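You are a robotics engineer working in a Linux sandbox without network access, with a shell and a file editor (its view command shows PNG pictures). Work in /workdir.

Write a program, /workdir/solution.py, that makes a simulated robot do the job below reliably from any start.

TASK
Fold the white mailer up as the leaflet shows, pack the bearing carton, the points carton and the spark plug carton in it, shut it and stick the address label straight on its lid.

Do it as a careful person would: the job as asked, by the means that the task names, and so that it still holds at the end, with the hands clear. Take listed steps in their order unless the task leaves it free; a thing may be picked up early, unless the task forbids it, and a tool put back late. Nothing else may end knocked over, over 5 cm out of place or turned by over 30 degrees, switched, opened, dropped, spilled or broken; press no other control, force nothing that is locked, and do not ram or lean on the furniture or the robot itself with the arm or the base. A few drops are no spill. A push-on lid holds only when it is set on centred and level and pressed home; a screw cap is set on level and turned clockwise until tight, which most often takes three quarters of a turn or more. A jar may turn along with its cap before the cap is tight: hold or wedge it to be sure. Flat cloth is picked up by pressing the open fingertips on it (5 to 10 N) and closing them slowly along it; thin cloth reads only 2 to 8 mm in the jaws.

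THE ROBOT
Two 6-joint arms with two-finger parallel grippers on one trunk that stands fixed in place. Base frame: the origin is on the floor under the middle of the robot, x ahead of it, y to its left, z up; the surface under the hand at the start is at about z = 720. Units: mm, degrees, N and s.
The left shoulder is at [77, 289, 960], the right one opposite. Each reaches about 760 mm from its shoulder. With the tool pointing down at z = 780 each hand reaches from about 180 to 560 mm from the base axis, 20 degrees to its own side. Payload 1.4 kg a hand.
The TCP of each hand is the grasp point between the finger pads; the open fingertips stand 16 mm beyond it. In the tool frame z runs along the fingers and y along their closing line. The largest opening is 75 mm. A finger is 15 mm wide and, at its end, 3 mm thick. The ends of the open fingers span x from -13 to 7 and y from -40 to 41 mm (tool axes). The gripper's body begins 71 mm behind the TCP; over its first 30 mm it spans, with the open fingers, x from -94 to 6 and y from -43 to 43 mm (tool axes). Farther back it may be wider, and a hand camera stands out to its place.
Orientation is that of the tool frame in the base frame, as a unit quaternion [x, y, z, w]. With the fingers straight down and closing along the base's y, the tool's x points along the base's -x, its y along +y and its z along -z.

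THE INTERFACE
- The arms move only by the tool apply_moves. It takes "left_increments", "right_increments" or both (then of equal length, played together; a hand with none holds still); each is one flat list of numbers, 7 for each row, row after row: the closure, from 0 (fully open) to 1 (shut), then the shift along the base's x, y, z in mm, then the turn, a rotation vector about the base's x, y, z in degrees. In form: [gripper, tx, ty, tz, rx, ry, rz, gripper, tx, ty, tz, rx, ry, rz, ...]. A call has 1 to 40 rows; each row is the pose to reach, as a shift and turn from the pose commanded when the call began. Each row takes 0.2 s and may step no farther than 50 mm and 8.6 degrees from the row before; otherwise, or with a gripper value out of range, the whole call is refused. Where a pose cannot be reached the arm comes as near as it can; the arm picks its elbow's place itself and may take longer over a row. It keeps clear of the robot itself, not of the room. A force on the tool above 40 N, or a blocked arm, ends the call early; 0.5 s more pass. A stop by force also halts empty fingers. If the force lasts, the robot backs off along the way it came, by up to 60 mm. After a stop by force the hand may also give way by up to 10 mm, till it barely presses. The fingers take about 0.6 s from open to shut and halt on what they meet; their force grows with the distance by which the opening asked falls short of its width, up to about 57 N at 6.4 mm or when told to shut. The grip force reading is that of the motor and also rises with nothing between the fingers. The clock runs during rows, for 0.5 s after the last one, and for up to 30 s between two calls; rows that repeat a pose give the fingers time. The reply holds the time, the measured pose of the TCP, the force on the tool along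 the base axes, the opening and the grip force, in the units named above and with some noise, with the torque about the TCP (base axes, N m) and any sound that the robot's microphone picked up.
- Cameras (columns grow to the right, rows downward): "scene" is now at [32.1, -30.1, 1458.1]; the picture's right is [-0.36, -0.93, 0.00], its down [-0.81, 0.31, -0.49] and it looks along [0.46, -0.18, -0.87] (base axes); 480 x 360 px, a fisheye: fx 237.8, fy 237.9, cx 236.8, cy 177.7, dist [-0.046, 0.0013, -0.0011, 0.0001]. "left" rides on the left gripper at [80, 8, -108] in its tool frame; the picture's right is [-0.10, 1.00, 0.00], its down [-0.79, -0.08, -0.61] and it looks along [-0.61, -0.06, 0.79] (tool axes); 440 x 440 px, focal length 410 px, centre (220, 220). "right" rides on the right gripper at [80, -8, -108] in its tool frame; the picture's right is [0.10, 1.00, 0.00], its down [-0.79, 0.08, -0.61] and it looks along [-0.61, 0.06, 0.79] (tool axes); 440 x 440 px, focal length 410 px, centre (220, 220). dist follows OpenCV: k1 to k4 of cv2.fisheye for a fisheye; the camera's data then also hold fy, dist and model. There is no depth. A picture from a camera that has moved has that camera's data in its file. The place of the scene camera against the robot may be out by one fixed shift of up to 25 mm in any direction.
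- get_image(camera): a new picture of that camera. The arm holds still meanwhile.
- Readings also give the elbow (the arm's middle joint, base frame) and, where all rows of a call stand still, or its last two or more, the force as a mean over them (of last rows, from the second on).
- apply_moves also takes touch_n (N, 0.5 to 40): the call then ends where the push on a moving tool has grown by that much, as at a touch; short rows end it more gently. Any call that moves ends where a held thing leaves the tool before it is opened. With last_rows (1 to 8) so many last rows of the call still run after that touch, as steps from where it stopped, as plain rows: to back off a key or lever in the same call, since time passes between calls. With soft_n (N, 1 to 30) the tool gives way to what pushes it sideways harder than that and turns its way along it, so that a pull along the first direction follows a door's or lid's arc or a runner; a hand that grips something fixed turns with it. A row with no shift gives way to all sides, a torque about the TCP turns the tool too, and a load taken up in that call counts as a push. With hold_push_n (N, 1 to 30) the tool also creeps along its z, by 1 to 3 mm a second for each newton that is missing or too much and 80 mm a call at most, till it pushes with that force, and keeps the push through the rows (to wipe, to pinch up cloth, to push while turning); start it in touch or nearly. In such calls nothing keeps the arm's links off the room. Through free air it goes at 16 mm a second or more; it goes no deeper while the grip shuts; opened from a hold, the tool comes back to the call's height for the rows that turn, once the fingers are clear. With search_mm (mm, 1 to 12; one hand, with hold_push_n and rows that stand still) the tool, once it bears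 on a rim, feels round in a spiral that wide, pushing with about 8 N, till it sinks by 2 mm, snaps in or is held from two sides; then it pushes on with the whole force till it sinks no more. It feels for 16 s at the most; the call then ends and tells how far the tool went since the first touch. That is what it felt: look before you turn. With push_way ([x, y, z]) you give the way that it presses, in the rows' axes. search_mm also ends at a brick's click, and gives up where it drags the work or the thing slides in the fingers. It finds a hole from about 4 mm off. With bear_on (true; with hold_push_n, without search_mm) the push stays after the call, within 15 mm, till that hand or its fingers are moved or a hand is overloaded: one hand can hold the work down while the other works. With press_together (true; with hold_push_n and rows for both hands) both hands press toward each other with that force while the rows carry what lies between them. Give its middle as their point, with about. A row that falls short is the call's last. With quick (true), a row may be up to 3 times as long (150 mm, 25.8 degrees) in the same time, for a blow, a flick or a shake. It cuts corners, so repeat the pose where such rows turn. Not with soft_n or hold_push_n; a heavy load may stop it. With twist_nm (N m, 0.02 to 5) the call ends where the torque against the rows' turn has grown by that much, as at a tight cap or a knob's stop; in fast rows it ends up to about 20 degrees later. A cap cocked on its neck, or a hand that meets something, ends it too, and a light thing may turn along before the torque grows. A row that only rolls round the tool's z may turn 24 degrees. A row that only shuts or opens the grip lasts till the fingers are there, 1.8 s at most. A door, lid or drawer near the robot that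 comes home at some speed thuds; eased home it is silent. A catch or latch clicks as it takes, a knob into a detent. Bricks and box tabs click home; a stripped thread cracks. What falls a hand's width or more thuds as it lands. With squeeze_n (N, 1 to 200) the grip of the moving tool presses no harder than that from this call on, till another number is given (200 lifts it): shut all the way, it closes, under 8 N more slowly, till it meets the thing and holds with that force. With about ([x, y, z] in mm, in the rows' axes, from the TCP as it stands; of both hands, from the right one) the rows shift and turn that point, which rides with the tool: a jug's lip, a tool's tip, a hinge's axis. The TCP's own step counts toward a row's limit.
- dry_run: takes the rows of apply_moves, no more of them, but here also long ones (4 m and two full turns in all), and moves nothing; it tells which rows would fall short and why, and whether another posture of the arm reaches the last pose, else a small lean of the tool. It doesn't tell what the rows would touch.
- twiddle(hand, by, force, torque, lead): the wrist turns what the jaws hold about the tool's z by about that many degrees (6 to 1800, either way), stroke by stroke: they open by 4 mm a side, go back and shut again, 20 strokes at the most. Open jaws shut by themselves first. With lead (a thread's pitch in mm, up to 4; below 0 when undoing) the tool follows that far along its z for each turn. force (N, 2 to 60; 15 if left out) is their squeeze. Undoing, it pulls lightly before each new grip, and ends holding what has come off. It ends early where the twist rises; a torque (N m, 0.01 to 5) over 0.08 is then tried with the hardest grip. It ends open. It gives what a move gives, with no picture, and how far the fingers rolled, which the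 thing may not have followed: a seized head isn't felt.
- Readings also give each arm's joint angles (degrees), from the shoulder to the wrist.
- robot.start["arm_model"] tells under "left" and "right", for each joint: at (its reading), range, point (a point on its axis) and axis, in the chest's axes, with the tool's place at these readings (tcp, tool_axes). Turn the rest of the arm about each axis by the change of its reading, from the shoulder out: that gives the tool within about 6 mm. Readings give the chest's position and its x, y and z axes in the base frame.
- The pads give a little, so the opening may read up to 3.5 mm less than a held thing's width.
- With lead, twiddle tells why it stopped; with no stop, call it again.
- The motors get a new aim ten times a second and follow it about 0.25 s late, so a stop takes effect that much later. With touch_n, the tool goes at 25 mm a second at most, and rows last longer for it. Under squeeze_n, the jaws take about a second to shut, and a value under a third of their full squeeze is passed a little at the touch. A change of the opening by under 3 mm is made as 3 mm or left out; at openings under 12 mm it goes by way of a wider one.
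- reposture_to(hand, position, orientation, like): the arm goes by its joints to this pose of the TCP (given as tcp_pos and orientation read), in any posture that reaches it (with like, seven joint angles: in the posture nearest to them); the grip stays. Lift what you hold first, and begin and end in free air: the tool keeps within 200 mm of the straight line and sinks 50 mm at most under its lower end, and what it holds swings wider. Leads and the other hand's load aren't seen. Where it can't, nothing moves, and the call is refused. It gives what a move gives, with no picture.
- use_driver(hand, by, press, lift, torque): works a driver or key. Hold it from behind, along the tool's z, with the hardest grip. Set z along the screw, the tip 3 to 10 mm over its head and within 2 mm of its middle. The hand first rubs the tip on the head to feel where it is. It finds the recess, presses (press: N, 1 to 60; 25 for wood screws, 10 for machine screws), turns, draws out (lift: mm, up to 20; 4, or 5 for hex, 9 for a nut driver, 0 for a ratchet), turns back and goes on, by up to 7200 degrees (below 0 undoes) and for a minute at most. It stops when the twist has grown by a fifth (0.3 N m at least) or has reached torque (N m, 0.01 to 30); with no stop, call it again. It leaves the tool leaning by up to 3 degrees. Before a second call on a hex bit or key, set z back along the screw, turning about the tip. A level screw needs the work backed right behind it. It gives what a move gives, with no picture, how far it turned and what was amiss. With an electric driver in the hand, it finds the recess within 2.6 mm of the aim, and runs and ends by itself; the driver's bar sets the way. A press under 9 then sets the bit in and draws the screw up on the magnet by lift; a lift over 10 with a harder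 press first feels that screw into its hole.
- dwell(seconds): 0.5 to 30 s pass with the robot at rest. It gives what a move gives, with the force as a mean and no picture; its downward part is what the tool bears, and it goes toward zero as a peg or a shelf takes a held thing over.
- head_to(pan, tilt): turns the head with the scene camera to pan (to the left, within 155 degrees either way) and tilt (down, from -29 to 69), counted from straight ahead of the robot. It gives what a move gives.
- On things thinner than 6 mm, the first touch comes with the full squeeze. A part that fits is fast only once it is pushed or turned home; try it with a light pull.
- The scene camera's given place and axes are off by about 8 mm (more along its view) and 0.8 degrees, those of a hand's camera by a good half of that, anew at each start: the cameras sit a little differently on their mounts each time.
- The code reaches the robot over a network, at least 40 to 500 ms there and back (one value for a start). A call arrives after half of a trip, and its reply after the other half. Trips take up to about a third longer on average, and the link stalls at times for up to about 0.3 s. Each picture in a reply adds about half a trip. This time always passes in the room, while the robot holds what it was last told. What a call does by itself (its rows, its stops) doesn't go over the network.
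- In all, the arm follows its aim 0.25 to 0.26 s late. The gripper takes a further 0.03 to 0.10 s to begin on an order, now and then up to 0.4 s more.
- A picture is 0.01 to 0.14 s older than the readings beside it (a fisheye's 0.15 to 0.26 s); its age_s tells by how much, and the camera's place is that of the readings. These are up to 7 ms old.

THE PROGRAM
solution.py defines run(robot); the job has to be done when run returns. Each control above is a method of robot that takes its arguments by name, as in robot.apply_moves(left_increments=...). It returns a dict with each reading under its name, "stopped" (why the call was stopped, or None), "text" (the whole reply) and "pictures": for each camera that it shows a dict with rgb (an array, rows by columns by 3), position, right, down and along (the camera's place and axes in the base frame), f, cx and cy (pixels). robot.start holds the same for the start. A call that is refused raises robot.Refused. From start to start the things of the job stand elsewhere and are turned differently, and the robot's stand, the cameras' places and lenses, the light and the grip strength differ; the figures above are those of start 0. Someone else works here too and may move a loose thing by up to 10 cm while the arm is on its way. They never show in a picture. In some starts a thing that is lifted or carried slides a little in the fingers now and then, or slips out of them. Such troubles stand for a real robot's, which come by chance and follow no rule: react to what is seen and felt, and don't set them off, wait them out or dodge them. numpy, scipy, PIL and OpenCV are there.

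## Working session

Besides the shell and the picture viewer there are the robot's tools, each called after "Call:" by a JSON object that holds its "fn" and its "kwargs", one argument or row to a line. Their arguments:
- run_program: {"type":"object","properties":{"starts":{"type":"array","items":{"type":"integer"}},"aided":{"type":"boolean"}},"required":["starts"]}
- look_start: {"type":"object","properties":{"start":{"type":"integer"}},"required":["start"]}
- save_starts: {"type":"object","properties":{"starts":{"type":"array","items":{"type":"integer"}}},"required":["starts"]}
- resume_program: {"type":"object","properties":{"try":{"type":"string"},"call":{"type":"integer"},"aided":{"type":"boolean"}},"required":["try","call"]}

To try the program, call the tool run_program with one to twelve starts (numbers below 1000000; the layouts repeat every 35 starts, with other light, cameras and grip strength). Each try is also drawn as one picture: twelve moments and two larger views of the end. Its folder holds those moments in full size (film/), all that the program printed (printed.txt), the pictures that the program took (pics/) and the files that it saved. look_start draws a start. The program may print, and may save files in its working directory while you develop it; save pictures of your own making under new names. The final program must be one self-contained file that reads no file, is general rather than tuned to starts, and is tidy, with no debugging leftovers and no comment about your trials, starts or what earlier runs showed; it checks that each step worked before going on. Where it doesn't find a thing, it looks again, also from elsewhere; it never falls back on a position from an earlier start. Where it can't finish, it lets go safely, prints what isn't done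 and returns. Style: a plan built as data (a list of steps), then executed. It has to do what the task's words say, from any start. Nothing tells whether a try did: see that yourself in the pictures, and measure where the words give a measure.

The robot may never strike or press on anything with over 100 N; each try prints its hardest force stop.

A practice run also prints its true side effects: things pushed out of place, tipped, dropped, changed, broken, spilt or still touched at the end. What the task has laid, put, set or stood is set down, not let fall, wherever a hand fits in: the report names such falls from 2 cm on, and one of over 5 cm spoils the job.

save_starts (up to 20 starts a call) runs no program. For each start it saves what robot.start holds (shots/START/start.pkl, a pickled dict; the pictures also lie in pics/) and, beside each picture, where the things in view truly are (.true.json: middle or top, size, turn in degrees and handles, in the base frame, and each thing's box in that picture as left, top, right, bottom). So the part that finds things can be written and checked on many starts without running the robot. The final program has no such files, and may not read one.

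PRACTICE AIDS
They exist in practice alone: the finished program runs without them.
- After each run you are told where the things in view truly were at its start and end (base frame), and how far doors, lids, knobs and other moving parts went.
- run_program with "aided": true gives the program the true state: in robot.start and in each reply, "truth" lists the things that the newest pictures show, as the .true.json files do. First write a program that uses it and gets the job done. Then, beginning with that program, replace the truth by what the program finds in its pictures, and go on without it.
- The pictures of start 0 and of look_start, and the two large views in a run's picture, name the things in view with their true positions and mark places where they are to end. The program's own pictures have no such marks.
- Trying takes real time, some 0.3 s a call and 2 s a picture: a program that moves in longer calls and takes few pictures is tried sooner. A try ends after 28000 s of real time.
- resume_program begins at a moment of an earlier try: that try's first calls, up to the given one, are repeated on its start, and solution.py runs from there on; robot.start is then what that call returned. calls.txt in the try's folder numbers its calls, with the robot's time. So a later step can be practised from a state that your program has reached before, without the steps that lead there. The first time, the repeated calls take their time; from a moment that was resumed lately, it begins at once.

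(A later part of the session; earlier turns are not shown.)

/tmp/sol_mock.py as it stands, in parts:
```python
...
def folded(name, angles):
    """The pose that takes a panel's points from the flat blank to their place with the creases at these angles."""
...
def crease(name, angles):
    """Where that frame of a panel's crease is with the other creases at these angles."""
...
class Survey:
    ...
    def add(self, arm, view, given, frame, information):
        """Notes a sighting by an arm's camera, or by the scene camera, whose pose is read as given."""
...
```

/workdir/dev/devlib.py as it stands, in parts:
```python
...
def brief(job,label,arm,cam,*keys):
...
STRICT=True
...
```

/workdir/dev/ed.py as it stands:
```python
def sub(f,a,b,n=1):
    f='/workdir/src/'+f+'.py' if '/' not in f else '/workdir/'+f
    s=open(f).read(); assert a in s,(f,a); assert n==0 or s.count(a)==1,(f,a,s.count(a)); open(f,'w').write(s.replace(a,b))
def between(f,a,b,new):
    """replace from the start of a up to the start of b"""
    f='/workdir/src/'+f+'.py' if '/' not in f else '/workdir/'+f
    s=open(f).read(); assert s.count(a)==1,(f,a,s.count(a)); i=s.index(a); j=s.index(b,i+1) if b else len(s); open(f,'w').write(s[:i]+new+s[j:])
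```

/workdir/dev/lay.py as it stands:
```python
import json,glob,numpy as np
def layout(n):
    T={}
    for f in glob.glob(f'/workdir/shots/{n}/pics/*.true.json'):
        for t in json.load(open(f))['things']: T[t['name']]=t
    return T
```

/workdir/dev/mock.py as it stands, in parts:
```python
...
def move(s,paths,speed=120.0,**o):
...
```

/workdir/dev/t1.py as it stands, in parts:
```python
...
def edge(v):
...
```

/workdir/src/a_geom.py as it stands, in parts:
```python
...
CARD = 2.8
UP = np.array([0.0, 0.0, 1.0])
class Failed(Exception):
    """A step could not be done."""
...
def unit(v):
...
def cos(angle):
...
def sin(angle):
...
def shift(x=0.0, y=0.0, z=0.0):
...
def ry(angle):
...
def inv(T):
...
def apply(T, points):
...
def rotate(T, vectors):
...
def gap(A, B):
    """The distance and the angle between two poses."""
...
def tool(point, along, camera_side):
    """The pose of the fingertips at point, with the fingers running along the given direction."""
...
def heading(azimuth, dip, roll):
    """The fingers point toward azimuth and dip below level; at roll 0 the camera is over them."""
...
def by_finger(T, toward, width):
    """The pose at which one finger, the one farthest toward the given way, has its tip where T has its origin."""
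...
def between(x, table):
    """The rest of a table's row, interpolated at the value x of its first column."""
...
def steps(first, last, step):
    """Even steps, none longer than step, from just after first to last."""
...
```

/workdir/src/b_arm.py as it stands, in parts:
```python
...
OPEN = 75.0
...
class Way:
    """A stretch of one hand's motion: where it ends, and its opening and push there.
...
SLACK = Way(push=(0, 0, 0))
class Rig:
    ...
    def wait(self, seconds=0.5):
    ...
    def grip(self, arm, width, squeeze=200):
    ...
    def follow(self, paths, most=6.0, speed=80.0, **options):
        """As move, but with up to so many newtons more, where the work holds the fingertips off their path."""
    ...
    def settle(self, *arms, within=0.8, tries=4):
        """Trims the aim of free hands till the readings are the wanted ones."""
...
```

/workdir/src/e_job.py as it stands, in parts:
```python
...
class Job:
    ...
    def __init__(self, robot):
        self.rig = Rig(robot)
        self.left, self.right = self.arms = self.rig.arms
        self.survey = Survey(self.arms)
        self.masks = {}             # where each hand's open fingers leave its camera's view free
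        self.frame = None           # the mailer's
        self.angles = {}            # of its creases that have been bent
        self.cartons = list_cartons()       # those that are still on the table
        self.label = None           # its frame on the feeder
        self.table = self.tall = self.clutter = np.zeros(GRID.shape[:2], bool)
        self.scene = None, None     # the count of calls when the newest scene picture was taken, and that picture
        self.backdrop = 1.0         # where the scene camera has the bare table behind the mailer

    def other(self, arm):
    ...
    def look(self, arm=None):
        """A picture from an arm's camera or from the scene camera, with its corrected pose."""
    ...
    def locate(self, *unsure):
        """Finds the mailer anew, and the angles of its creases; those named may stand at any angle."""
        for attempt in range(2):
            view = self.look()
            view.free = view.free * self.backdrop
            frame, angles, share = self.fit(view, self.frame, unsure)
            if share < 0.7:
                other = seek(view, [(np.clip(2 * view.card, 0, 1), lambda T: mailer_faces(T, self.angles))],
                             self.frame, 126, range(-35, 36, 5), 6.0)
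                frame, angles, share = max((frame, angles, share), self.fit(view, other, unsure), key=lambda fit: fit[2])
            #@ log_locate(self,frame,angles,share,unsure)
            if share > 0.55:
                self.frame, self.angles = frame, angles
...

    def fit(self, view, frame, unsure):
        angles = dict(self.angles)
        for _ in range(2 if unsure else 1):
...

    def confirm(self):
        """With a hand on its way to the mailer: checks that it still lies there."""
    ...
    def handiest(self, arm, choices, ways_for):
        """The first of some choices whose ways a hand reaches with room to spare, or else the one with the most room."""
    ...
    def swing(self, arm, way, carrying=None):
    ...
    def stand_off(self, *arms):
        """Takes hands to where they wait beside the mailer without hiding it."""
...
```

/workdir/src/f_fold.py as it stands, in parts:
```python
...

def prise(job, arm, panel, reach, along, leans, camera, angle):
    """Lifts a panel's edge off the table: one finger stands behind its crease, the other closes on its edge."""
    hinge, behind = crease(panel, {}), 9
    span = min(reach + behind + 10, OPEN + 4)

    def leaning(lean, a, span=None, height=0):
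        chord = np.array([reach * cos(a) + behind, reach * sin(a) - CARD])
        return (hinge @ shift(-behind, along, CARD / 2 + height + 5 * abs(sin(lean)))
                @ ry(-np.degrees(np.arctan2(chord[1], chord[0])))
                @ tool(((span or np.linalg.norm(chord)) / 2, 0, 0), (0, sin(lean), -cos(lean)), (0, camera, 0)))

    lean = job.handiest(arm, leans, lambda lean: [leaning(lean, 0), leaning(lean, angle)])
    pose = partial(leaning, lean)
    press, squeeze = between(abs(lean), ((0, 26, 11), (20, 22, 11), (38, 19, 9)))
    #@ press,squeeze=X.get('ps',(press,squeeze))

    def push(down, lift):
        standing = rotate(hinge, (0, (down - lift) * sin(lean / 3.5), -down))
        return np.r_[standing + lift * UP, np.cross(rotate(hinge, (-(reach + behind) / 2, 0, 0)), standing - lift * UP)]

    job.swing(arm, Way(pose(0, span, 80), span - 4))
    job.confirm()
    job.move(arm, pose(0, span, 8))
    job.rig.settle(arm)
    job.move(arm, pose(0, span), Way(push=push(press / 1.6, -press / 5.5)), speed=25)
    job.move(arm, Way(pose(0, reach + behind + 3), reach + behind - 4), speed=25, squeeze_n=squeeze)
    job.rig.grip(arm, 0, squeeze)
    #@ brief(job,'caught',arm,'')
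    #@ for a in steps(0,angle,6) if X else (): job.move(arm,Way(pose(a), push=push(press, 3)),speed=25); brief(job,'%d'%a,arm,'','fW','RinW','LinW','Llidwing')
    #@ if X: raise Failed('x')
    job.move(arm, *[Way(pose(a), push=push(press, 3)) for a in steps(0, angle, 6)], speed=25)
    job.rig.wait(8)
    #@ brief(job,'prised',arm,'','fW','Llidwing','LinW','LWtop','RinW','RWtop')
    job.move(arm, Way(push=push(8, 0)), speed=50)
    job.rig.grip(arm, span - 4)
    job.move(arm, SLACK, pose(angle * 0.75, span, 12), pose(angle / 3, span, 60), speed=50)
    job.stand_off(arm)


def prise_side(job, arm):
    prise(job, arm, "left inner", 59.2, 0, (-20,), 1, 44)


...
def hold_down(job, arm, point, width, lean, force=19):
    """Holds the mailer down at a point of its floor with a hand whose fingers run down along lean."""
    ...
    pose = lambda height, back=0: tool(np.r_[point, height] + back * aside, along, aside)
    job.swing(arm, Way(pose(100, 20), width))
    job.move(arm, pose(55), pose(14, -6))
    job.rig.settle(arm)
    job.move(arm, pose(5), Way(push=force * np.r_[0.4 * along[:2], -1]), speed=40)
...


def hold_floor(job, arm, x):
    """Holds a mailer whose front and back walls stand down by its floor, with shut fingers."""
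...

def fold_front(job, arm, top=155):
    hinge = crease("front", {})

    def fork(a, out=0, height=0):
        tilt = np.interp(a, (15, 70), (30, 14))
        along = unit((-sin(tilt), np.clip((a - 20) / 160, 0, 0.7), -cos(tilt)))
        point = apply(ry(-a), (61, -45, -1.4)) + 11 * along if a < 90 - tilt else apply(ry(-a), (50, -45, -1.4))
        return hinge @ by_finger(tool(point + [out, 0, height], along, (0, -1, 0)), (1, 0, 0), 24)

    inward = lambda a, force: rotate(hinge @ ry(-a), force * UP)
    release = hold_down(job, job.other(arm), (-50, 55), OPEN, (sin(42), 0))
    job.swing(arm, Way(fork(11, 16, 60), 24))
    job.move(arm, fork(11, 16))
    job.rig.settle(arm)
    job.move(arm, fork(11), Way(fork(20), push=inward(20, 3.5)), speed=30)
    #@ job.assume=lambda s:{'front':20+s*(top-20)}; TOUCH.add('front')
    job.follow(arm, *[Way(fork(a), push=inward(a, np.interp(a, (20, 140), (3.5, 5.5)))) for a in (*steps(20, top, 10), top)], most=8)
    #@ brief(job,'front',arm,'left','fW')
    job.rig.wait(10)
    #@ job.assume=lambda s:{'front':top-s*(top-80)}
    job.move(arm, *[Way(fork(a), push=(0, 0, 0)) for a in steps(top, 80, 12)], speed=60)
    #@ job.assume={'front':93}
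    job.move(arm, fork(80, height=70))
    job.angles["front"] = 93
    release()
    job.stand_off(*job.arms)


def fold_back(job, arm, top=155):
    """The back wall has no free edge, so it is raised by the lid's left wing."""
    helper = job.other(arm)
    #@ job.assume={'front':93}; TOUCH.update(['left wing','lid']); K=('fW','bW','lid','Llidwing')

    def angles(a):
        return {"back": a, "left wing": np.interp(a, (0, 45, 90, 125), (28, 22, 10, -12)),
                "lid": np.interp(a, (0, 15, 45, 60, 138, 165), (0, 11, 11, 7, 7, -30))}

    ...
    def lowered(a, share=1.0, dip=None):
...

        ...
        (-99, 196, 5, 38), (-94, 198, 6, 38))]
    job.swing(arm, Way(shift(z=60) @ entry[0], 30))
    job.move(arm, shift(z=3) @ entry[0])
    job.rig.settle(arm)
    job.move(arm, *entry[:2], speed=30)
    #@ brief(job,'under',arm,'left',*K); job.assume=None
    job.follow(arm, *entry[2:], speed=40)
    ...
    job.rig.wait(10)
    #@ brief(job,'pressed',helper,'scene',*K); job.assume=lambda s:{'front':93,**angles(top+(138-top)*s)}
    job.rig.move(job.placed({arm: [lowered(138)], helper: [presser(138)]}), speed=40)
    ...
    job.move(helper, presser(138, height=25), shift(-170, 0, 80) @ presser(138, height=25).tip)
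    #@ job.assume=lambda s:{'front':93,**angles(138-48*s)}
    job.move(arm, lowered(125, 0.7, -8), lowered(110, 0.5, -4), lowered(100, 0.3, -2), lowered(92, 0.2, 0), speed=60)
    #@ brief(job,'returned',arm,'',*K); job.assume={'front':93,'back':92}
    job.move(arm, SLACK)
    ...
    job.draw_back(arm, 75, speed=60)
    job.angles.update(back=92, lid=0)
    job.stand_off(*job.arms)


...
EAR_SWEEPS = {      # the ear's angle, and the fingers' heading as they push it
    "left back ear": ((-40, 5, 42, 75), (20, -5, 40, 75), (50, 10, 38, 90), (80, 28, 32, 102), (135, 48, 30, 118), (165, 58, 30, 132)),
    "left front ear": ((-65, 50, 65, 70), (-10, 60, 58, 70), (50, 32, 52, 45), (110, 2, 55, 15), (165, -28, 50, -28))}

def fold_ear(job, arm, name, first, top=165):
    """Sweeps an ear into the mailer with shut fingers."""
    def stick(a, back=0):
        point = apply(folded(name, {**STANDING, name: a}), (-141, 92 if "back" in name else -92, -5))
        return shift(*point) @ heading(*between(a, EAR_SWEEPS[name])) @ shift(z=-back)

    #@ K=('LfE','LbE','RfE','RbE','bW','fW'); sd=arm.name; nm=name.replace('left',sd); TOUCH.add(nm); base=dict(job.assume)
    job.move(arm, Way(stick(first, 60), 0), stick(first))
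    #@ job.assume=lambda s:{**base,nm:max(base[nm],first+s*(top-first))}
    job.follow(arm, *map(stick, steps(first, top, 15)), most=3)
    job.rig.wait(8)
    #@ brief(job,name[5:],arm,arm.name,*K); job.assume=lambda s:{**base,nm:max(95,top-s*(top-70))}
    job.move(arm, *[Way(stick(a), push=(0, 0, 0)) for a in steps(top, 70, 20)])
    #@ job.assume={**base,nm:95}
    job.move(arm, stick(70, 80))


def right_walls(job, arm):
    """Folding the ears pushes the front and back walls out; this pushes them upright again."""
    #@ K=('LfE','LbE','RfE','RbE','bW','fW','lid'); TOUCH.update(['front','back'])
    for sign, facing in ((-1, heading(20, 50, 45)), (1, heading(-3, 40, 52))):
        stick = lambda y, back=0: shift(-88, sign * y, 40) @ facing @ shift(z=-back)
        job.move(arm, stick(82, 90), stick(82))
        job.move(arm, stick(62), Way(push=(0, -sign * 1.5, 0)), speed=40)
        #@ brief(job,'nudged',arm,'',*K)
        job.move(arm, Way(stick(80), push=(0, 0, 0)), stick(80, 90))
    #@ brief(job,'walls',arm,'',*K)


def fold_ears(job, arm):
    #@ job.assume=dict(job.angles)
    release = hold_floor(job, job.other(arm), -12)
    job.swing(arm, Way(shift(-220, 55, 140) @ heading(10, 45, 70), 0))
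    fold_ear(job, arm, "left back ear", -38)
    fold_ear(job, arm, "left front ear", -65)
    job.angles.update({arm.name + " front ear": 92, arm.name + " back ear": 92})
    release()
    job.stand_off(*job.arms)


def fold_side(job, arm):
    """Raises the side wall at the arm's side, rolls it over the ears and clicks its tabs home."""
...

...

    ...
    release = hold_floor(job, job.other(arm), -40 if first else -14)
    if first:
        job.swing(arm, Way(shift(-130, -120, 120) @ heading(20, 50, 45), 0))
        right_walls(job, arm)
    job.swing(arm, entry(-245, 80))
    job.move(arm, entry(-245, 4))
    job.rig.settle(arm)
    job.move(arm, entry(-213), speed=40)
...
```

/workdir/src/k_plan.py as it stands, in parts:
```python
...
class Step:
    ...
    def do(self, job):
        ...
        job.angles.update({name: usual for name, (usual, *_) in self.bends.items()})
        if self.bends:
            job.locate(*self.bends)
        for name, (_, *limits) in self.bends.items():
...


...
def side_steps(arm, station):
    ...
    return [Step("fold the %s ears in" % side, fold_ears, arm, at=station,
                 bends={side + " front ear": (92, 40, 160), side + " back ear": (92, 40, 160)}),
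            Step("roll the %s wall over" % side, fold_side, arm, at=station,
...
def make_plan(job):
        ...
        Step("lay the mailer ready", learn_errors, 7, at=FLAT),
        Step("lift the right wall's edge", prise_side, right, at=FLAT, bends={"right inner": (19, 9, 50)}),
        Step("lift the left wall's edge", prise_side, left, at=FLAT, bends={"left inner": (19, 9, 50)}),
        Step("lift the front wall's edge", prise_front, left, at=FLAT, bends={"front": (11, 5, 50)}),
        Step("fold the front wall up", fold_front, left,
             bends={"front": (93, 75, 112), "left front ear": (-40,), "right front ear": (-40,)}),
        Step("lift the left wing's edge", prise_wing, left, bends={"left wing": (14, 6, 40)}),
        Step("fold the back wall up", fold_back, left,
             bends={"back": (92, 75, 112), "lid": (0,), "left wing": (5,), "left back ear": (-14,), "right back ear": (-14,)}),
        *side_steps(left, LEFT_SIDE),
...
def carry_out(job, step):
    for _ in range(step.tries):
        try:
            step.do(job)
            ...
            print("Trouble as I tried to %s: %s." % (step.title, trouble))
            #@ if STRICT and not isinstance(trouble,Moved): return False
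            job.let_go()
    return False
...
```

View /workdir/v/a.png

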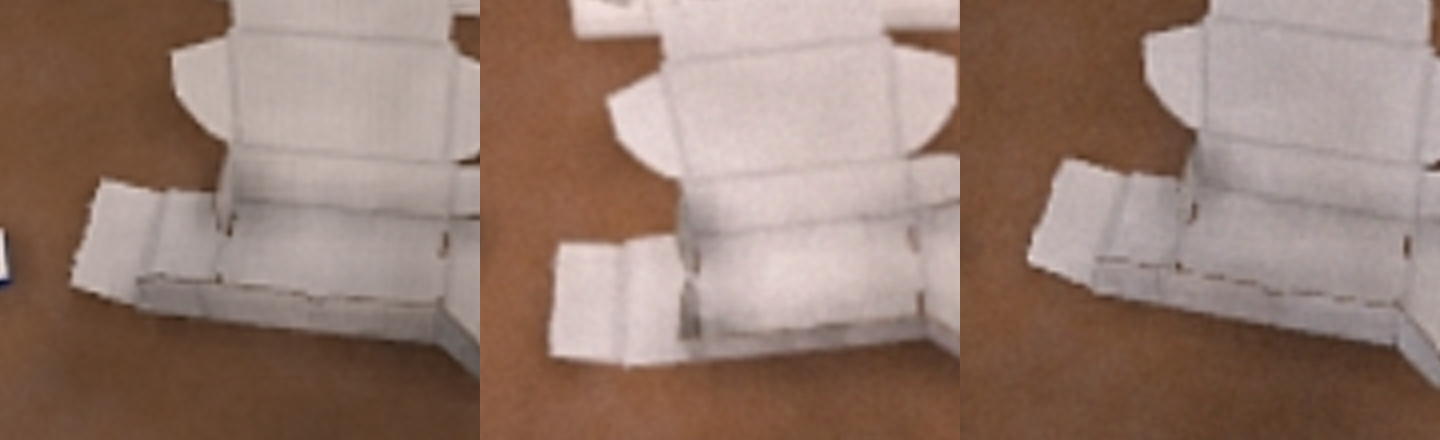

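```bash
cd /workdir; cat src/e_place.py
```

```text
# ---------------------------------------------------------------- making room

def box(left, right, front, back):
    return [(left, front), (right, front), (right, back), (left, back)]


class Station:
    """Where the mailer lies for a stage of the work: as near to a handy place as may be, with room for all that it
    and the low parts of the hands sweep. The farther left it lies, the more it is turned."""

    def __init__(self, x, y, most_y, turn, card, hands):
        self.x, self.y, self.most_y, self.turn, self.card = x, y, most_y, turn, card
        self.rim = np.vstack([edge_points(polygon, 8)[0] for polygon in card + hands])

    def yaw(self, y):
        return -90 + self.turn * (y - self.y)

    def cost(self, frame, room):
        x, y = frame[:2, 3]
        lack = max(0, 15 - room(apply(frame, self.rim)).min())
        return np.square([(x - self.x) / 12, (y - self.y) / 50, wrap(yaw_of(frame) - self.yaw(y)) / 4, lack / 2]).sum()

    def place(self, job):
        room = distance_to(job.clutter)
        return min((on_table(x, y, self.yaw(y) + skew) for x, y, skew in product(
            range(self.x, self.x - 55, -6), range(self.y - 60, self.most_y + 1, 10), (-4, 0, 4))), key=lambda T: self.cost(T, room))

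    def suits(self, job):
        """Whether the mailer lies well enough where it is."""
        room, best = distance_to(job.clutter), self.place(job)
        return self.cost(job.frame, room) < self.cost(best, room) + 2 or max(np.divide(gap(best, job.frame), (9, 3))) < 1


FLAT = Station(416, 20, 180, 0.12, [BLANK, box(-250, 250, -160, 70)], [box(0, 271, -135, 65)])
LEFT_SIDE = Station(415, 10, 180, 0.08, [box(-275, 233, -125, 125)], [])
RIGHT_SIDE = Station(395, 10, 240, 0.03, [box(-110, 275, -125, 125)], [box(0, 303, -171, 186), box(0, 360, -156, 96)])
SHUTTING = Station(440, 0, 120, 0.0, [box(-150, 150, -100, 100)], [box(0, 195, -100, 130)])
STATIONS = (FLAT, LEFT_SIDE, RIGHT_SIDE, SHUTTING)
PIVOT = shift(0, 60)            # the middle of the flat blank


def drag_route(job, target):
    """Poses of the flat blank, a stroke apart, that take it to target past the things that can't be moved."""
    room = distance_to(job.clutter | (GRID[..., 0] < 120))
    rim = edge_points(BLANK, 12)[0]
    frame_at = lambda p: on_table(*p) @ inv(PIVOT)
    clear = lambda p: room(apply(frame_at(p), rim)).min()
    start, end = (np.r_[(T @ PIVOT)[:2, 3], yaw_of(T)] for T in (job.frame, target))
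    needed, turn, routes = min(20, clear(start) - 3, clear(end) - 3), wrap(end[2] - start[2]), []
    for yaw in start[2] + np.array([turn, turn - 360 * np.sign(turn)]):
        routes.append([start, np.r_[end[:2], yaw]])
        routes += [[start, np.r_[x, y, start[2]], np.r_[x, y, yaw], np.r_[end[:2], yaw]]
                   for x in range(400, 501, 20) for y in range(0, 261, 20)]
    strokes = lambda a, b: max(np.linalg.norm((b - a)[:2]) / 110, abs(b - a)[2] / 45)
    for route in sorted(routes, key=lambda route: sum(map(strokes, route, route[1:])) + 0.01 * len(route)):
        legs = [(a, b) for a, b in zip(route, route[1:]) if strokes(a, b) > 0.12 or b is route[-1]]
        if all(clear(p) >= needed for a, b in legs for p in np.linspace(a, b, 2 + int(8 * strokes(a, b)))):
            return [frame_at(p) for a, b in legs for p in np.linspace(a, b, 2 + int(strokes(a, b)))[1:]]
    raise Failed("there is no room to turn the mailer")


def between_frames(A, B, count):
    """Frames of the mailer, evenly from A to B."""
    return [blend(A @ PIVOT, B @ PIVOT, s) @ inv(PIVOT) for s in np.linspace(0, 1, count)]


def drag(job, target):
    """One stroke: both hands press on the flat blank and slide it to target."""
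    frames = between_frames(job.frame, target, 3 + int(max(np.divide(gap(job.frame @ PIVOT, target @ PIVOT), (20, 8)))))
    middle, on_top = frames[len(frames) // 2], distance_to(~job.table)
    points = np.array([(x, y, CARD) for x in range(-140, 141, 10) for y in range(-100, 221, 10)
                       if cv2.pointPolygonTest(np.float32(BLANK), (x, y), True) > 13])
    points = points[np.minimum(on_top(apply(job.frame, points)), on_top(apply(target, points))) > 25]
    paths = {}
    for arm in job.arms:
        x, y, _ = (middle @ PIVOT)[:3, 3]
        point = points[np.linalg.norm(apply(middle, points) - (np.clip(x, 350, 480), y + 145 * arm.side, TABLE), axis=1).argmin()]
        paths[arm] = [shift(*apply(T, point)) @ heading(-5 * arm.side, 72, 180) for T in frames]
        job.swing_to(arm, Way(shift(z=45) @ paths[arm][0], 0))
    job.rig.move({arm: [shift(z=6) @ path[0]] for arm, path in paths.items()})
    job.rig.settle(*job.arms, within=1.5, tries=2)
    job.rig.move({arm: [path[0], Way(push=-7 * UP)] for arm, path in paths.items()}, 40)
    job.rig.follow({arm: [Way(T, push=3.8 * unit((T - last)[:3, 3] + 1e-6) - 7 * UP, loose=UP) for last, T in zip(path, path[1:])]
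                    + [Way(path[-1], push=3 * unit((path[-1] - path[-2])[:3, 3] + 1e-6) - 7 * UP, loose=UP)] * 2
                    for arm, path in paths.items()}, most=3, speed=60)
    #@ [brief(job,'dragged',a,'') for a in job.arms]
    job.rig.move({arm: [Way(push=-6 * UP), SLACK, shift(z=40) @ path[-1]] for arm, path in paths.items()})
    job.frame = target


def shove(job, arm, target):
    """Slides the mailer by its standing front wall."""
    jaws = lambda height=0: shift(-35, -62, 36 + height) @ heading(0, 75, 180)
    job.swing(arm, Way(jaws(80), 40))
    job.confirm()
    job.move(arm, jaws(80), jaws())
    job.rig.settle(arm)
    job.rig.grip(arm, 0, 20)
    job.frame = target
    job.move(arm, jaws(), speed=50)
    job.rig.settle(arm)
    job.rig.grip(arm, 40)
    job.move(arm, jaws(80))


def bring(job, station):
    """Brings the mailer to a station, after taking the cartons out of its way and out of that of later stages."""
    for _ in range(16):
        job.park()
        job.locate()
        flat, there, place = job.angles.get("front", 0) < 45, station.suits(job), station.place(job)
        route = [job.frame] + ([] if there else drag_route(job, place) if flat else [place])
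        swept = [laid(T, polygon) for A, B in zip(route, route[1:] + route[-1:]) for T in between_frames(A, B, 8)
                 for polygon in (station.card if there or not flat else [BLANK])]
        for later in STATIONS[STATIONS.index(station):]:
            swept += [laid(T, polygon) for T in [later.place(job)] for polygon in later.card]
        if clear_cartons(job, footprint(swept)):
            continue
        if there:
            return
        if flat:
            drag(job, route[1])
        else:
            shove(job, job.right if max(T[1, 3] for T in route) < 110 else job.left, place)
    raise Failed("the mailer doesn't get to its place")


# ---------------------------------------------------------------- the cartons

def reach_of(job, arm, grasp, width, obstacles):
    """How well a hand can come to a grasp: the least of its room to its limits and to the things round it."""
    room = arm.room(grasp, grasp @ shift(z=-70), shift(z=40) @ grasp)
    if room < 3:
        return room
    raised = shift(z=14) @ grasp
    return min(room, *(job.clearance(arm, arm.exact(T)[0], min(width + 24, OPEN), obstacles) for T in (raised, raised @ shift(z=-60))))


def packing_hand(job, carton, frame, obstacles):
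    """The hand, and the carton's frame among its like turns, that serve best for packing it; and how well."""
    arm = job.left if frame[1, 3] > 0 else job.right
    grasp, width = carton.packing_grasp
    reach, turn = max((reach_of(job, arm, frame @ rz(turn) @ grasp, width, obstacles), turn) for turn in carton.like_turns())
    return arm, frame @ rz(turn), reach


def pick(job, arm, carton, grasp, width):
    """Takes a carton from the table, after a close look at it."""
    job.swing_to(arm, Way(carton.frame @ grasp @ shift(z=-70), OPEN))
    job.rig.settle(arm, within=1.5, tries=2)
    view = job.look(arm)
    seen = carton.find(view, np.linalg.norm(GRID - carton.frame[:3, 3] * (1, 1, 0), axis=2) < 70)
    if seen is None:
        raise Moved("the %s isn't where it was" % carton.name)
    seen = fit_place(view, view.foreign, carton.faces, seen, 5.0)[0]
    seen = min((seen @ rz(turn) for turn in carton.like_turns()), key=lambda T: gap(T, carton.frame)[1])
    #@ if not globals().get('MOCK'): print('   close look',carton.name,(seen-carton.frame)[:3,3],round(wrap(yaw_of(seen)-yaw_of(carton.frame)),1),carton.note)
    if max(np.divide(gap(seen, carton.frame), (28, 20))) > 1:
        raise Moved("the %s has been moved" % carton.name)
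    job.rig.move({arm: [Way(seen @ grasp @ shift(z=-35), min(width + 24, OPEN))]})
    job.rig.settle(arm)
    job.rig.move({arm: [seen @ grasp]}, 60)
    job.rig.settle(arm, tries=2)
    job.rig.grip(arm, 0, 8)
    job.rig.wait(1)
    check_held(arm, carton, width)
    job.rig.move({arm: [shift(z=22) @ seen @ grasp]}, 60)


def check_held(arm, carton, width):
    if not width - 6 < arm.opening < width + 3:
        raise Failed("the %s isn't in the fingers" % carton.name)


def set_down(job, arm, carton, frame, grasp, width):
    job.rig.move({arm: [shift(z=7) @ frame @ grasp]}, 60)
    job.rig.settle(arm)
    check_held(arm, carton, width)
    job.rig.move({arm: [shift(z=-2.5) @ frame @ grasp]}, 30)
    job.rig.grip(arm, width + 7)
    carton.frame = frame


def move_aside(job, carton, swept):
    """Sets a carton down clear of the swept cells, and turned as the packing grasp needs."""
    obstacles = job.obstacles(carton)
    others = footprint(laid(c.frame, rectangle(*c.size[:2])) for c in job.cartons if c is not carton)
    rim = edge_points(rectangle(*carton.size[:2]), 10)[0]
    limits = [(distance_to(cells), least) for cells, least in ((swept, 40), (job.clutter, 45), (others, 45), (~job.table, 22))]
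    here = carton.frame[:3, 3]
    side = 1 if here[1] > 0 else -1
    spots = [(x, y, yaw) for x in range(260, 661, 20) for y in range(-600, 641, 20) for yaw in range(-40, 41, 20)]
    cost = lambda x, y, yaw: (0.4 * np.hypot(x - here[0], y - here[1]) + np.hypot(x - 420, y - 330 * side)
                              + abs(yaw - np.degrees(np.arctan2(y - 300 * side, x - 60))))
    grasps = []
    for arm, turn, dip, roll, ahead in product(job.arms, range(0, 360, 90), (90, 70, 55, 45), (0, 180), (0, -0.25)):
        grasp, width = carton.grasp(dip, ahead, turn, roll)
        if width < 65:
            reach = reach_of(job, arm, carton.frame @ grasp, width, obstacles)
            grasps.append((min(reach, 10) + dip / 50 + 8 * ahead - width / 20 + arm.side * side, arm, grasp, width))
    grasps.sort(key=lambda option: -option[0])
    places = (on_table(*spot) for spot in sorted(spots, key=lambda spot: cost(*spot)))
    places = (T for T in places if all(room(apply(T, rim)).min() > least for room, least in limits))
    places = list(islice((T for T in places if packing_hand(job, carton, T, obstacles)[2] > 8), 12))
    for (merit, arm, grasp, width), place, turn in product(grasps[:12], places, carton.like_turns()):
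        end = place @ rz(turn)
        if reach_of(job, arm, end @ grasp, width, obstacles) > 5:
            #@ print('   aside',carton.name,here,round(yaw_of(carton.frame)),'->',place[:2,3],round(yaw_of(place)),arm.name,round(merit),width)
            pick(job, arm, carton, grasp, width)
            job.swing_to(arm, shift(z=22) @ end @ grasp, carton)
            set_down(job, arm, carton, end, grasp, width)
            job.rig.move({arm: [Way(width=min(width + 24, OPEN)), shift(z=50) @ end @ grasp]})
            return
    raise Failed("there is no free place for the " + carton.name)


def clear_cartons(job, swept):
    """Moves one carton that lies in or at the swept cells, if there is one; tells whether it did."""
    room = distance_to(swept)
    for carton in job.cartons:
        carton.frame = job.find(carton.find, carton.name)
    for carton in job.cartons:
        if room(laid(carton.frame, rectangle(*carton.size[:2]))).min() < 14:
            move_aside(job, carton, swept)
            return True
    return False


def inside(job):
    """The cells of the map over the mailer's floor."""
    return footprint([laid(job.frame, box(-85, 85, -55, 55))])


def is_packed(job, carton):
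    packed = carton.coloured(job.look(), inside(job))[0] > 0.12
    if packed:
        job.cartons.remove(carton)
    return packed


def pack(job, carton):
    carton.frame = job.find(carton.find, carton.name)
    arm, frame, reach = packing_hand(job, carton, carton.frame, job.obstacles(carton))
    if reach < 4:
        move_aside(job, carton, footprint(laid(job.frame, polygon) for polygon in SHUTTING.card))
        arm, frame, reach = packing_hand(job, carton, carton.frame, job.obstacles(carton))
    grasp, width = carton.packing_grasp
    carton.frame = frame
    pick(job, arm, carton, grasp, width)
    over = lambda x, y, z: job.frame @ shift(x, y, z) @ rz(90) @ grasp
    (x, y), beside = carton.slot, -175 * arm.side
    job.swing_to(arm, over(beside, -35, 25), carton)
    job.locate()
    check_held(arm, carton, width)
    job.rig.move({arm: [over(beside, -35, 76), over(x, min(y, 0), 76), over(x, y, 70)]}, 100)
    job.rig.settle(arm, within=1.5, tries=2)
    set_down(job, arm, carton, job.frame @ shift(x, y, CARD) @ rz(90), grasp, width)
    #@ brief(job,'set',arm,arm.name)
    job.rig.move({arm: [over(x, y, 66), over(x, min(y, 0), 76), over(beside, -35, 90)]}, 100)
    job.stand_off(arm)
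```

```bash
cd /workdir/dev; python3 - <<'EOF'
from ed import *
between('f_fold','def prise(','def prise_side(','''def prise(job, arm, panel, reach, along, leans, camera, angle):
    """Lifts a panel's edge off the table: one finger stands behind its crease, the other closes on its edge."""
    hinge, behind = crease(panel, {}), 9
    span = min(reach + behind + 10, OPEN + 4)

    def leaning(lean, a, span=None, height=0):
        chord = np.array([reach * cos(a) + behind, reach * sin(a) - CARD])
        return (hinge @ shift(-behind, along, CARD / 2 + height + 5 * abs(sin(lean)))
                @ ry(-np.degrees(np.arctan2(chord[1], chord[0])))
                @ tool(((span or np.linalg.norm(chord)) / 2, 0, 0), (0, sin(lean), -cos(lean)), (0, camera, 0)))

    lean = job.handiest(arm, leans, lambda lean: [leaning(lean, 0), leaning(lean, angle)])
    pose = partial(leaning, lean)
    press, squeeze = between(abs(lean), ((0, 26, 20), (20, 22, 17), (38, 19, 15))) + (0, 3 * job.setbacks)

    def push(down, lift):
        standing = rotate(hinge, (0, (down - lift) * sin(lean / 3.5), -down))
        return np.r_[standing + lift * UP, np.cross(rotate(hinge, (-(reach + behind) / 2, 0, 0)), standing - lift * UP)]

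    job.swing(arm, Way(pose(0, span, 80), span - 4))
    job.confirm()
    #@ job.look(arm)
    job.move(arm, pose(0, span, 8))
    job.rig.settle(arm)
    job.move(arm, pose(0, span), Way(push=push(press / 1.8, -press / 4)), speed=25)
    job.move(arm, Way(pose(0, reach + behind + 3), reach + behind - 4), speed=25, squeeze_n=squeeze)
    job.rig.grip(arm, 0, squeeze)
    #@ brief(job,'caught',arm,'')
    if arm.opening > 0.7 * reach:
        job.move(arm, *[Way(pose(a), push=push(press, 3)) for a in steps(0, angle, 6)], speed=25)
        job.rig.wait(8)
    lifted = arm.opening > 0.7 * reach
    #@ brief(job,'prised',arm,'','fW','Llidwing','LinW','LWtop','RinW','RWtop')
    job.move(arm, Way(push=push(8, 0)), speed=50)
    job.rig.grip(arm, span - 4)
    job.move(arm, SLACK, pose(angle * 0.75, span, 12), pose(angle / 3, span, 60), speed=50)
    job.stand_off(arm)
    if not lifted:
        raise Failed("the edge slipped from the finger")
    job.angles[panel.replace("left", arm.name)] = 0.56 * (angle - 9)


''')
sub('f_fold','''    job.swing(arm, Way(pose(100, 20), width))
''','''    job.swing(arm, Way(pose(100, 20), width))
    job.confirm()
''')
between('f_fold','def fold_front(','def fold_back(','''def fold_front(job, arm, top=155):
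    """Raises the front wall with a finger under its edge, and creases it by bending it well past upright."""
    hinge = crease("front", {})

    def fork(a, out=0, height=0, width=None):
        tilt, reach, usual = between(a, ((15, 30, 50, 24), (70, 14, 50, 24), (80, 14, 48, 28), (110, 14, 41, 40)))
        along = unit((-sin(tilt), np.clip((a - 20) / 160, 0, 0.7), -cos(tilt)))
        point = apply(ry(-a), (61, -45, -1.4)) + 11 * along if a < 90 - tilt else apply(ry(-a), (reach, -45, -1.4))
        return Way(hinge @ by_finger(tool(point + [out, 0, height], along, (0, -1, 0)), (1, 0, 0), width or usual), width or usual)

    def pushing(a):
        return Way(fork(a).tip, fork(a).width, rotate(hinge @ ry(-a), np.interp(a, (20, 140), (3.5, 6.5)) * UP))

    release = hold_down(job, job.other(arm), (-50, 55), OPEN, (sin(42), 0))
    first = np.clip(job.angles["front"], 11, 100)
    job.swing(arm, fork(first, 16, 60, 24 + first / 4))
    #@ job.look(arm)
    job.move(arm, fork(first, 16, 0, 24 + first / 4))
    job.rig.settle(arm)
    job.move(arm, fork(first), pushing(first + 9), speed=30)
    #@ job.assume=lambda s:{'front':20+s*(top-20)}; TOUCH.add('front')
    job.follow(arm, *map(pushing, (*steps(first + 9, top, 10), top)), most=8)
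    #@ brief(job,'front',arm,'','fW')
    job.rig.wait(10)
    #@ job.assume=lambda s:{'front':top-s*(top-80)}
    job.move(arm, *[Way(fork(a).tip, fork(a).width, (0, 0, 0)) for a in steps(top, 92, 12)], speed=60)
    #@ job.assume={'front':85}
    job.move(arm, fork(88, width=12), fork(74, width=6), speed=40)
    #@ brief(job,'eased',arm,'','fW')
    job.move(arm, fork(82, 8, width=22), fork(82, 8, 70, 22))
    job.angles["front"] = 84
    release()
    job.stand_off(*job.arms)


''')
sub('f_fold','lowered(92, 0.2, 0), speed=60)','lowered(92, 0.2, 0), lowered(83, 0, 0), speed=60)')
sub('f_fold','job.angles.update(back=92, lid=0)','job.angles.update(back=85, lid=0)')
sub('f_fold',"job.assume={'front':93,'back':92}","job.assume={'front':85,'back':83}")
sub('f_fold',"lambda s:{'front':93,**angles(138-48*s)}","lambda s:{'front':93,**angles(138-55*s)}")
sub('f_fold','''    job.swing(arm, Way(shift(z=60) @ entry[0], 30))
''','''    job.swing(arm, Way(shift(z=60) @ entry[0], 30))
    #@ job.look(arm)
''')
sub('f_fold',"#@ brief(job,'under',arm,'left',*K)","#@ brief(job,'under',arm,'',*K)")
sub('f_fold',"#@ brief(job,'pressed',helper,'scene',*K)","#@ brief(job,'pressed',helper,'',*K)")
between('f_fold','def fold_ear(','def fold_side(','''def fold_ear(job, arm, name, first, top=165):
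    """Sweeps an ear into the mailer with shut fingers."""
    wall = name.split()[1]

    def stick(a, back=0):
        lean = np.interp(a, (60, 140), (min(job.angles[wall], 90), 88))
        point = apply(folded(name, {wall: lean, name: a}), (-140, 86 if wall == "back" else -86, -5))
        return shift(*point) @ heading(*between(a, EAR_SWEEPS[name])) @ shift(z=-back)

    #@ K=('LfE','LbE','RfE','RbE','bW','fW'); sd=arm.name; nm=name.replace('left',sd); TOUCH.add(nm); base=dict(job.assume)
    job.move(arm, Way(stick(first, 60), 0), stick(first))
    for a in steps(first, top, 15):
        #@ job.assume={**base,nm:max(base[nm],a-8)}
        job.follow(arm, stick(a), most=3)
        if gap(arm.tip, arm.wanted)[0] > 15:
            raise Failed("the %s ear jams" % wall)
    job.rig.wait(8)
    #@ brief(job,name[5:],arm,'',*K); job.assume=lambda s:{**base,nm:max(95,top-s*(top-70))}
    job.move(arm, *[Way(stick(a), push=(0, 0, 0)) for a in steps(top, 70, 20)])
    #@ job.assume={**base,nm:95}
    job.move(arm, stick(70, 80))


def right_wall(job, arm, name):
    """Folding an ear pushes its wall out; this pushes the wall in till the ear stands on the floor."""
    sign, facing = (-1, heading(20, 50, 45)) if name == "front" else (1, heading(-3, 40, 52))

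    def stick(a, back=0, force=0):
        T = folded(name, {name: a}) @ inv(folded(name, {name: 90}))
        return Way(T @ shift(-86, sign * 66, 45) @ facing @ shift(z=-back), 0, rotate(T, (0, -sign * force, 0)))

    #@ K=('LfE','LbE','RfE','RbE','bW','fW','lid'); TOUCH.add(name); base=dict(job.assume); job.assume={**base,name:70}
    job.swing(arm, stick(58, 90))
    job.move(arm, stick(54, 30), stick(54))
    #@ job.assume=lambda s:{**base,name:max(70,min(90,54+50*s))}
    job.follow(arm, *[stick(a, force=np.interp(a, (60, 95), (0, 3.5))) for a in (*steps(54, 95, 9), 95)], most=2.5)
    job.rig.wait(4)
    #@ brief(job,'righted',arm,'',*K); job.assume={**base,name:90}
    job.move(arm, stick(75), stick(75, 90))
    job.angles[name] = 90


def fold_ears(job, arm):
    #@ job.assume=dict(job.angles)
    release = hold_floor(job, job.other(arm), -12)
    job.swing(arm, Way(shift(-220, 55, 140) @ heading(10, 45, 70), 0))
    fold_ear(job, arm, "left back ear", -38)
    fold_ear(job, arm, "left front ear", -65)
    job.angles.update({arm.name + " front ear": 92, arm.name + " back ear": 92})
    if job.angles.get(job.other(arm).name + " outer", 0) < 45:
        right_wall(job, arm, "front")
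        right_wall(job, arm, "back")
    release()
    job.stand_off(job.other(arm))
    job.swing(arm, Way(shift(-140, -70, 170) @ heading(55, 45, 0), OPEN))
    #@ job.look(arm); brief(job,'ears',arm,'','LfE','LbE','RfE','RbE','bW','fW')
    job.stand_off(arm)


''')
sub('f_fold','''    if first:
        job.swing(arm, Way(shift(-130, -120, 120) @ heading(20, 50, 45), 0))
        right_walls(job, arm)
    job.swing(arm, entry(-245, 80))
''','''    job.swing(arm, entry(-245, 80))
    #@ job.look(arm)
''')
sub('e_job','''        self.backdrop = 1.0 ''','''        self.setbacks = 0           # how often the present step has failed
        self.backdrop = 1.0 ''')
sub('e_job','if share < 0.7:\n                other','if share < 0.92:\n                frame, angles, share = self.fit(view, frame, unsure, angles)\n            if share < 0.85:\n                other')
sub('e_job','''    def fit(self, view, frame, unsure):
        angles = dict(self.angles)''','''    def fit(self, view, frame, unsure, angles=None):
        angles = dict(angles or self.angles)''')
sub('k_plan','''    for _ in range(step.tries):
        try:''','''    for job.setbacks in range(step.tries):
        try:''')
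sub('k_plan','''        if self.bends:
            job.locate(*self.bends)''','''        if self.at or self.bends:
            job.locate(*self.bends)''')
sub('k_plan',', bends={"right inner": (19, 9, 50)}','')
sub('k_plan',', bends={"left inner": (19, 9, 50)}','')
sub('k_plan',', bends={"front": (11, 5, 50)}','')
sub('k_plan','left, bends={"left wing": (14, 6, 40)})','left)')
sub('k_plan','"front": (93, 75, 112)','"front": (84, 70, 100)')
sub('k_plan','"back": (92, 75, 112)','"back": (85, 70, 100)')
sub('k_plan','''bends={side + " front ear": (92, 40, 160), side + " back ear": (92, 40, 160)}''','''bends={"front": (90, 80, 100), "back": (90, 80, 100)}''')
sub('k_plan',"            #@ if STRICT and not isinstance(trouble,Moved): return False\n","            #@ if STRICT and not isinstance(trouble,Moved) and 'slipped' not in str(trouble): return False\n")
EOF
cd ..; grep -n "def between" -A4 src/a_geom.py; sed -n 1,200p dev/mock.py | cut -c1-200 | head -90
```

```text
142:def between(x, table):
143-    """The rest of a table's row, interpolated at the value x of its first column."""
144-    table = np.asarray(table, float)
145-    return [np.interp(x, table[:, 0], column) for column in table.T[1:]]
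146-
"""offline run of the plan with an ideal robot and ideal sight: mock.py layouts [first last] ; V=1 for clearances"""
import sys,os,time,numpy as np
sys.path.insert(0,'/workdir/dev'); os.makedirs('/tmp/mock',exist_ok=True); os.chdir('/tmp/mock')
from lay import layout
G={'__name__':'sol'}; exec(compile(open(os.environ.get('SOL','/workdir/solution.py')).read(),'solution.py','exec'),G); globals().update({k:v for k,v in G.items() if not k.startswith('__') and k!='prin
G['MOCK']=True; V=int(os.environ.get('V',0))
def call(s,control,**a):
    for arm in s.arms: arm.q=arm.goal.copy(); arm.opening=arm.width
    s.heard+='click'; return {'stopped':None}
Rig.call=call; Rig.wait=lambda s,seconds=0:None; Rig.settle=lambda s,*a,**k:None
G['brief']=G['show']=G['save']=G['check_held']=G['log_view']=lambda *a:None
Job.look=lambda s,arm=None:type('V',(),dict(foreign=None,light=0))(); Job.locate=lambda s,*a:None; Job.calibrate=lambda s,n:None; Job.map_table=lambda s:None; Job.sight_blank=lambda s:(s.frame,0)
Job.find=lambda s,finder,what:s.label if what=='label' else finder.__self__.frame
Carton.find=lambda s,v,w:s.frame; Carton.note=0; G['fit_place']=lambda v,i,f,frame,rise=0:(frame,1); G['seek']=lambda v,p,f,*a:f; G['label_is_on']=lambda *a:True; Carton.coloured=lambda *a:(1,0)
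def links(side,q):
    P=chain(side,q)[1]
    return np.vstack([np.linspace(P[2],P[3],16),np.linspace(P[3],P[4],5)])
def cloud(side,q,w,fingers):
    p,n=hand_cloud(side,w); keep=np.ones(len(p),bool) if fingers else ~np.isin(n,('f1','f2'))
    return apply(chain(side,q)[0],p[keep]),n[keep]
def hgap(qa,wa,qb,wb,fingers):
    if np.linalg.norm((chain(1,qa)[0]-chain(-1,qb)[0])[:3,3])>480: return 999,''
    a,na=cloud(1,qa,wa,fingers); b,nb=cloud(-1,qb,wb,fingers); la,lb=links(1,qa),links(-1,qb); ta,tb=cKDTree(a),cKDTree(b)
    d,i=ta.query(b,distance_upper_bound=120); j=d.argmin(); out=[(d[j],na[min(i[j],len(a)-1)]+'/'+nb[j])]
    d,i=ta.query(lb); out.append((d.min()-35,na[i[d.argmin()]]+'/link')); d,i=tb.query(la); out.append((d.min()-35,'link/'+nb[i[d.argmin()]]))
    out.append((cKDTree(la).query(lb)[0].min()-70,'link/link'))
    return min(out)
_send=Rig.send; _move=G['_rmove']
def move(s,paths,speed=120.0,**o):
    before={arm:(arm.goal,arm.aim,arm.width) for arm in s.arms}; sent={}; n0=len(LEANS); trace={arm:[] for arm in s.arms}; give=Arm.give
    def g(arm,q,f):
        if sys._getframe(1).f_code.co_name=='move': trace[arm].append(q)
        return give(arm,q,f)
    Arm.give=g; Rig.send=lambda s,aims,**o:sent.update(aims)
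    try: _move(s,paths,speed,**o)
    finally: Arm.give=give; Rig.send=_send
    n=max(map(len,sent.values())); job=JOBS[0]; notes={}; gc=gw=(999,'')
    things=[(c.name[:5],cKDTree(face_points(c.faces(c.frame),5))) for c in job.cartons]+[('feeder',cKDTree(face_points(feeder_faces(job.label),6)))]
    for k in sorted(set(range(0,n,max(1,n//6)))|{n-1}) if V else ():
        st=[(trace[a][k],*sent[a][k]) if a in sent else before[a] for a in s.arms]
        true=[x[0]+a.bent(x[0],a.errors) for a,x in zip(s.arms,st)]
        gc=min(gc,hgap(st[0][1],st[0][2],st[1][1],st[1][2],False)); gw=min(gw,hgap(true[0],st[0][2],true[1],st[1][2],True))
        for a,x in zip(s.arms,st):
            if a not in sent: continue
            dq=np.abs(x[1]-x[0]).max()
            if dq>11: notes[a.name[0]+' LOAD']=min(notes.get(a.name[0]+' LOAD',(99,)),(-dq,''))
            p=apply(a.tip_at(x[0])@inv(TIP),hand_cloud(a.side,x[2])[0][::3])
            for nm,tree in things:
                d=tree.query(p,distance_upper_bound=9)[0].min()
                if d<8 and not any(f.name in('pick','set_down','pack','move_aside') and getattr(sys._getframe(i).f_locals.get('carton'),'name','')[:5]==nm for i,f in enumerate(__import__('traceback').
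            ang=getattr(job,'assume',None)
            if ang is not None and V>1:
                for c in clearances(a.side,a.tip_at(x[0]),x[2],ang((k+1)/n) if callable(ang) else ang,job.frame,near=6):
                    key,_,v=c.partition('='); key,_,at=key.partition('@'); key=a.name[0]+' '+key
                    if 'ROOM' not in key: notes[key]=min(notes.get(key,(99,)),(float(v.split()[0]) if v else 0,at))
    for a in sent: a.aim,a.width=sent[a][-1]
    call(s,'')
    t=' '.join(['cmd %.0f %s'%gc]*int(gc[0]<40)+['true %.0f %s'%gw]*int(gw[0]<15)+['[%s%s %.0f]'%(k,'@'+v[1] if v[1] else '',v[0]) for k,v in notes.items()])
    lean=max(LEANS[n0:],key=lambda l:l[1],default=('',0))
    if lean[1]>(5 if V else 10): t+=' lean %s %.0f'%lean
    if t: print('    %s:'%'/'.join('%s%d'%(f.name[:9],f.lineno) for f in __import__('traceback').extract_stack()[-4:] if f.filename=='solution.py' and f.name not in ('move','follow','swing','draw_back
Rig.follow=lambda s,paths,most=6,speed=80,**o:move(s,paths,speed,**o)
Rig.move=move
_drag=drag; _shove=shove
def drag(job,T): print('    drag',T[:2,3].round(),round(yaw_of(T))); _drag(job,T)
def shove(job,a,T): print('    shove',a.name,T[:2,3].round(),round(yaw_of(T))); _shove(job,a,T)
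G['drag']=drag; G['shove']=shove
#MAIN
first,last=map(int,sys.argv[2:4]) if len(sys.argv)>3 else (0,99)
for n in eval('['+sys.argv[1]+']'):
    class R: start=pickle.load(open(f'/workdir/shots/{n}/start.pkl','rb')); Refused=KeyError
    job=Job(Spy(R())); JOBS[:]=[job]; T=layout(n); t0=time.time()
    fr=lambda name,d,turn=0:on_table(*T[name]['centre'][:2],T[name]['yaw']+turn) if name in T else on_table(*d)
    job.frame=fr('white mailer',None); job.label=shift(z=75)@fr('address label',(560,-330,0),90)
    for c,d,turn in zip(job.cartons,((585,336,10),(520,-200,0),(600,420,0)),(0,90,0)): c.frame=fr(c.name,d,turn)
    edge=min([300]+[c.frame[0,3]-38 for c in job.cartons]+[job.frame[0,3]-110])
    job.table=(GRID[...,0]>edge)&(GRID[...,0]<1000)&(np.abs(GRID[...,1]-job.frame[1,3])<600)
    ex,e0,e1={27:(850,-150,250),16:(810,-200,200),17:(840,-200,200),15:(800,-300,130),6:(715,-90,380),12:(700,-230,200),13:(690,-220,130),14:(650,-250,130),20:(705,-70,360),25:(720,-100,300),11:(735,-
    job.clutter=footprint(laid(*f) for f in feeder_faces(job.label)+label_faces(job.label))|job.tall
    job.park(); print('#### layout',n,[(round(P[0,3]),round(P[1,3]),round(yaw_of(P))) for s in STATIONS for P in [s.place(job)]])
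    for k,step in enumerate(make_plan(job)):
        if k>last: break
        job.assume=dict(job.angles)
        if k<first:
            if step.at: job.frame=step.at.place(job)
            if k==2:
                for c,p in zip(job.cartons,((500,480,20),(340,-420,-20),(370,480,20))): c.frame=on_table(*p)
            if step.action is pack: job.cartons.remove(step.arguments[0])
            job.angles.update({m:u[0] for m,u in step.bends.items()}); continue
        if V: print('  ==',k,step.title)Traceback (most recent call last):
  File "<stdin>", line 162, in <module>
  File "/workdir/dev/ed.py", line 3, in sub
    s=open(f).read(); assert a in s,(f,a); assert n==0 or s.count(a)==1,(f,a,s.count(a)); open(f,'w').write(s.replace(a,b))
                                                  ^^^^^^^^^^^^^^^^^^^^^
AssertionError: ('/workdir/src/e_job.py', '        self.backdrop = 1.0 ', 2)
```

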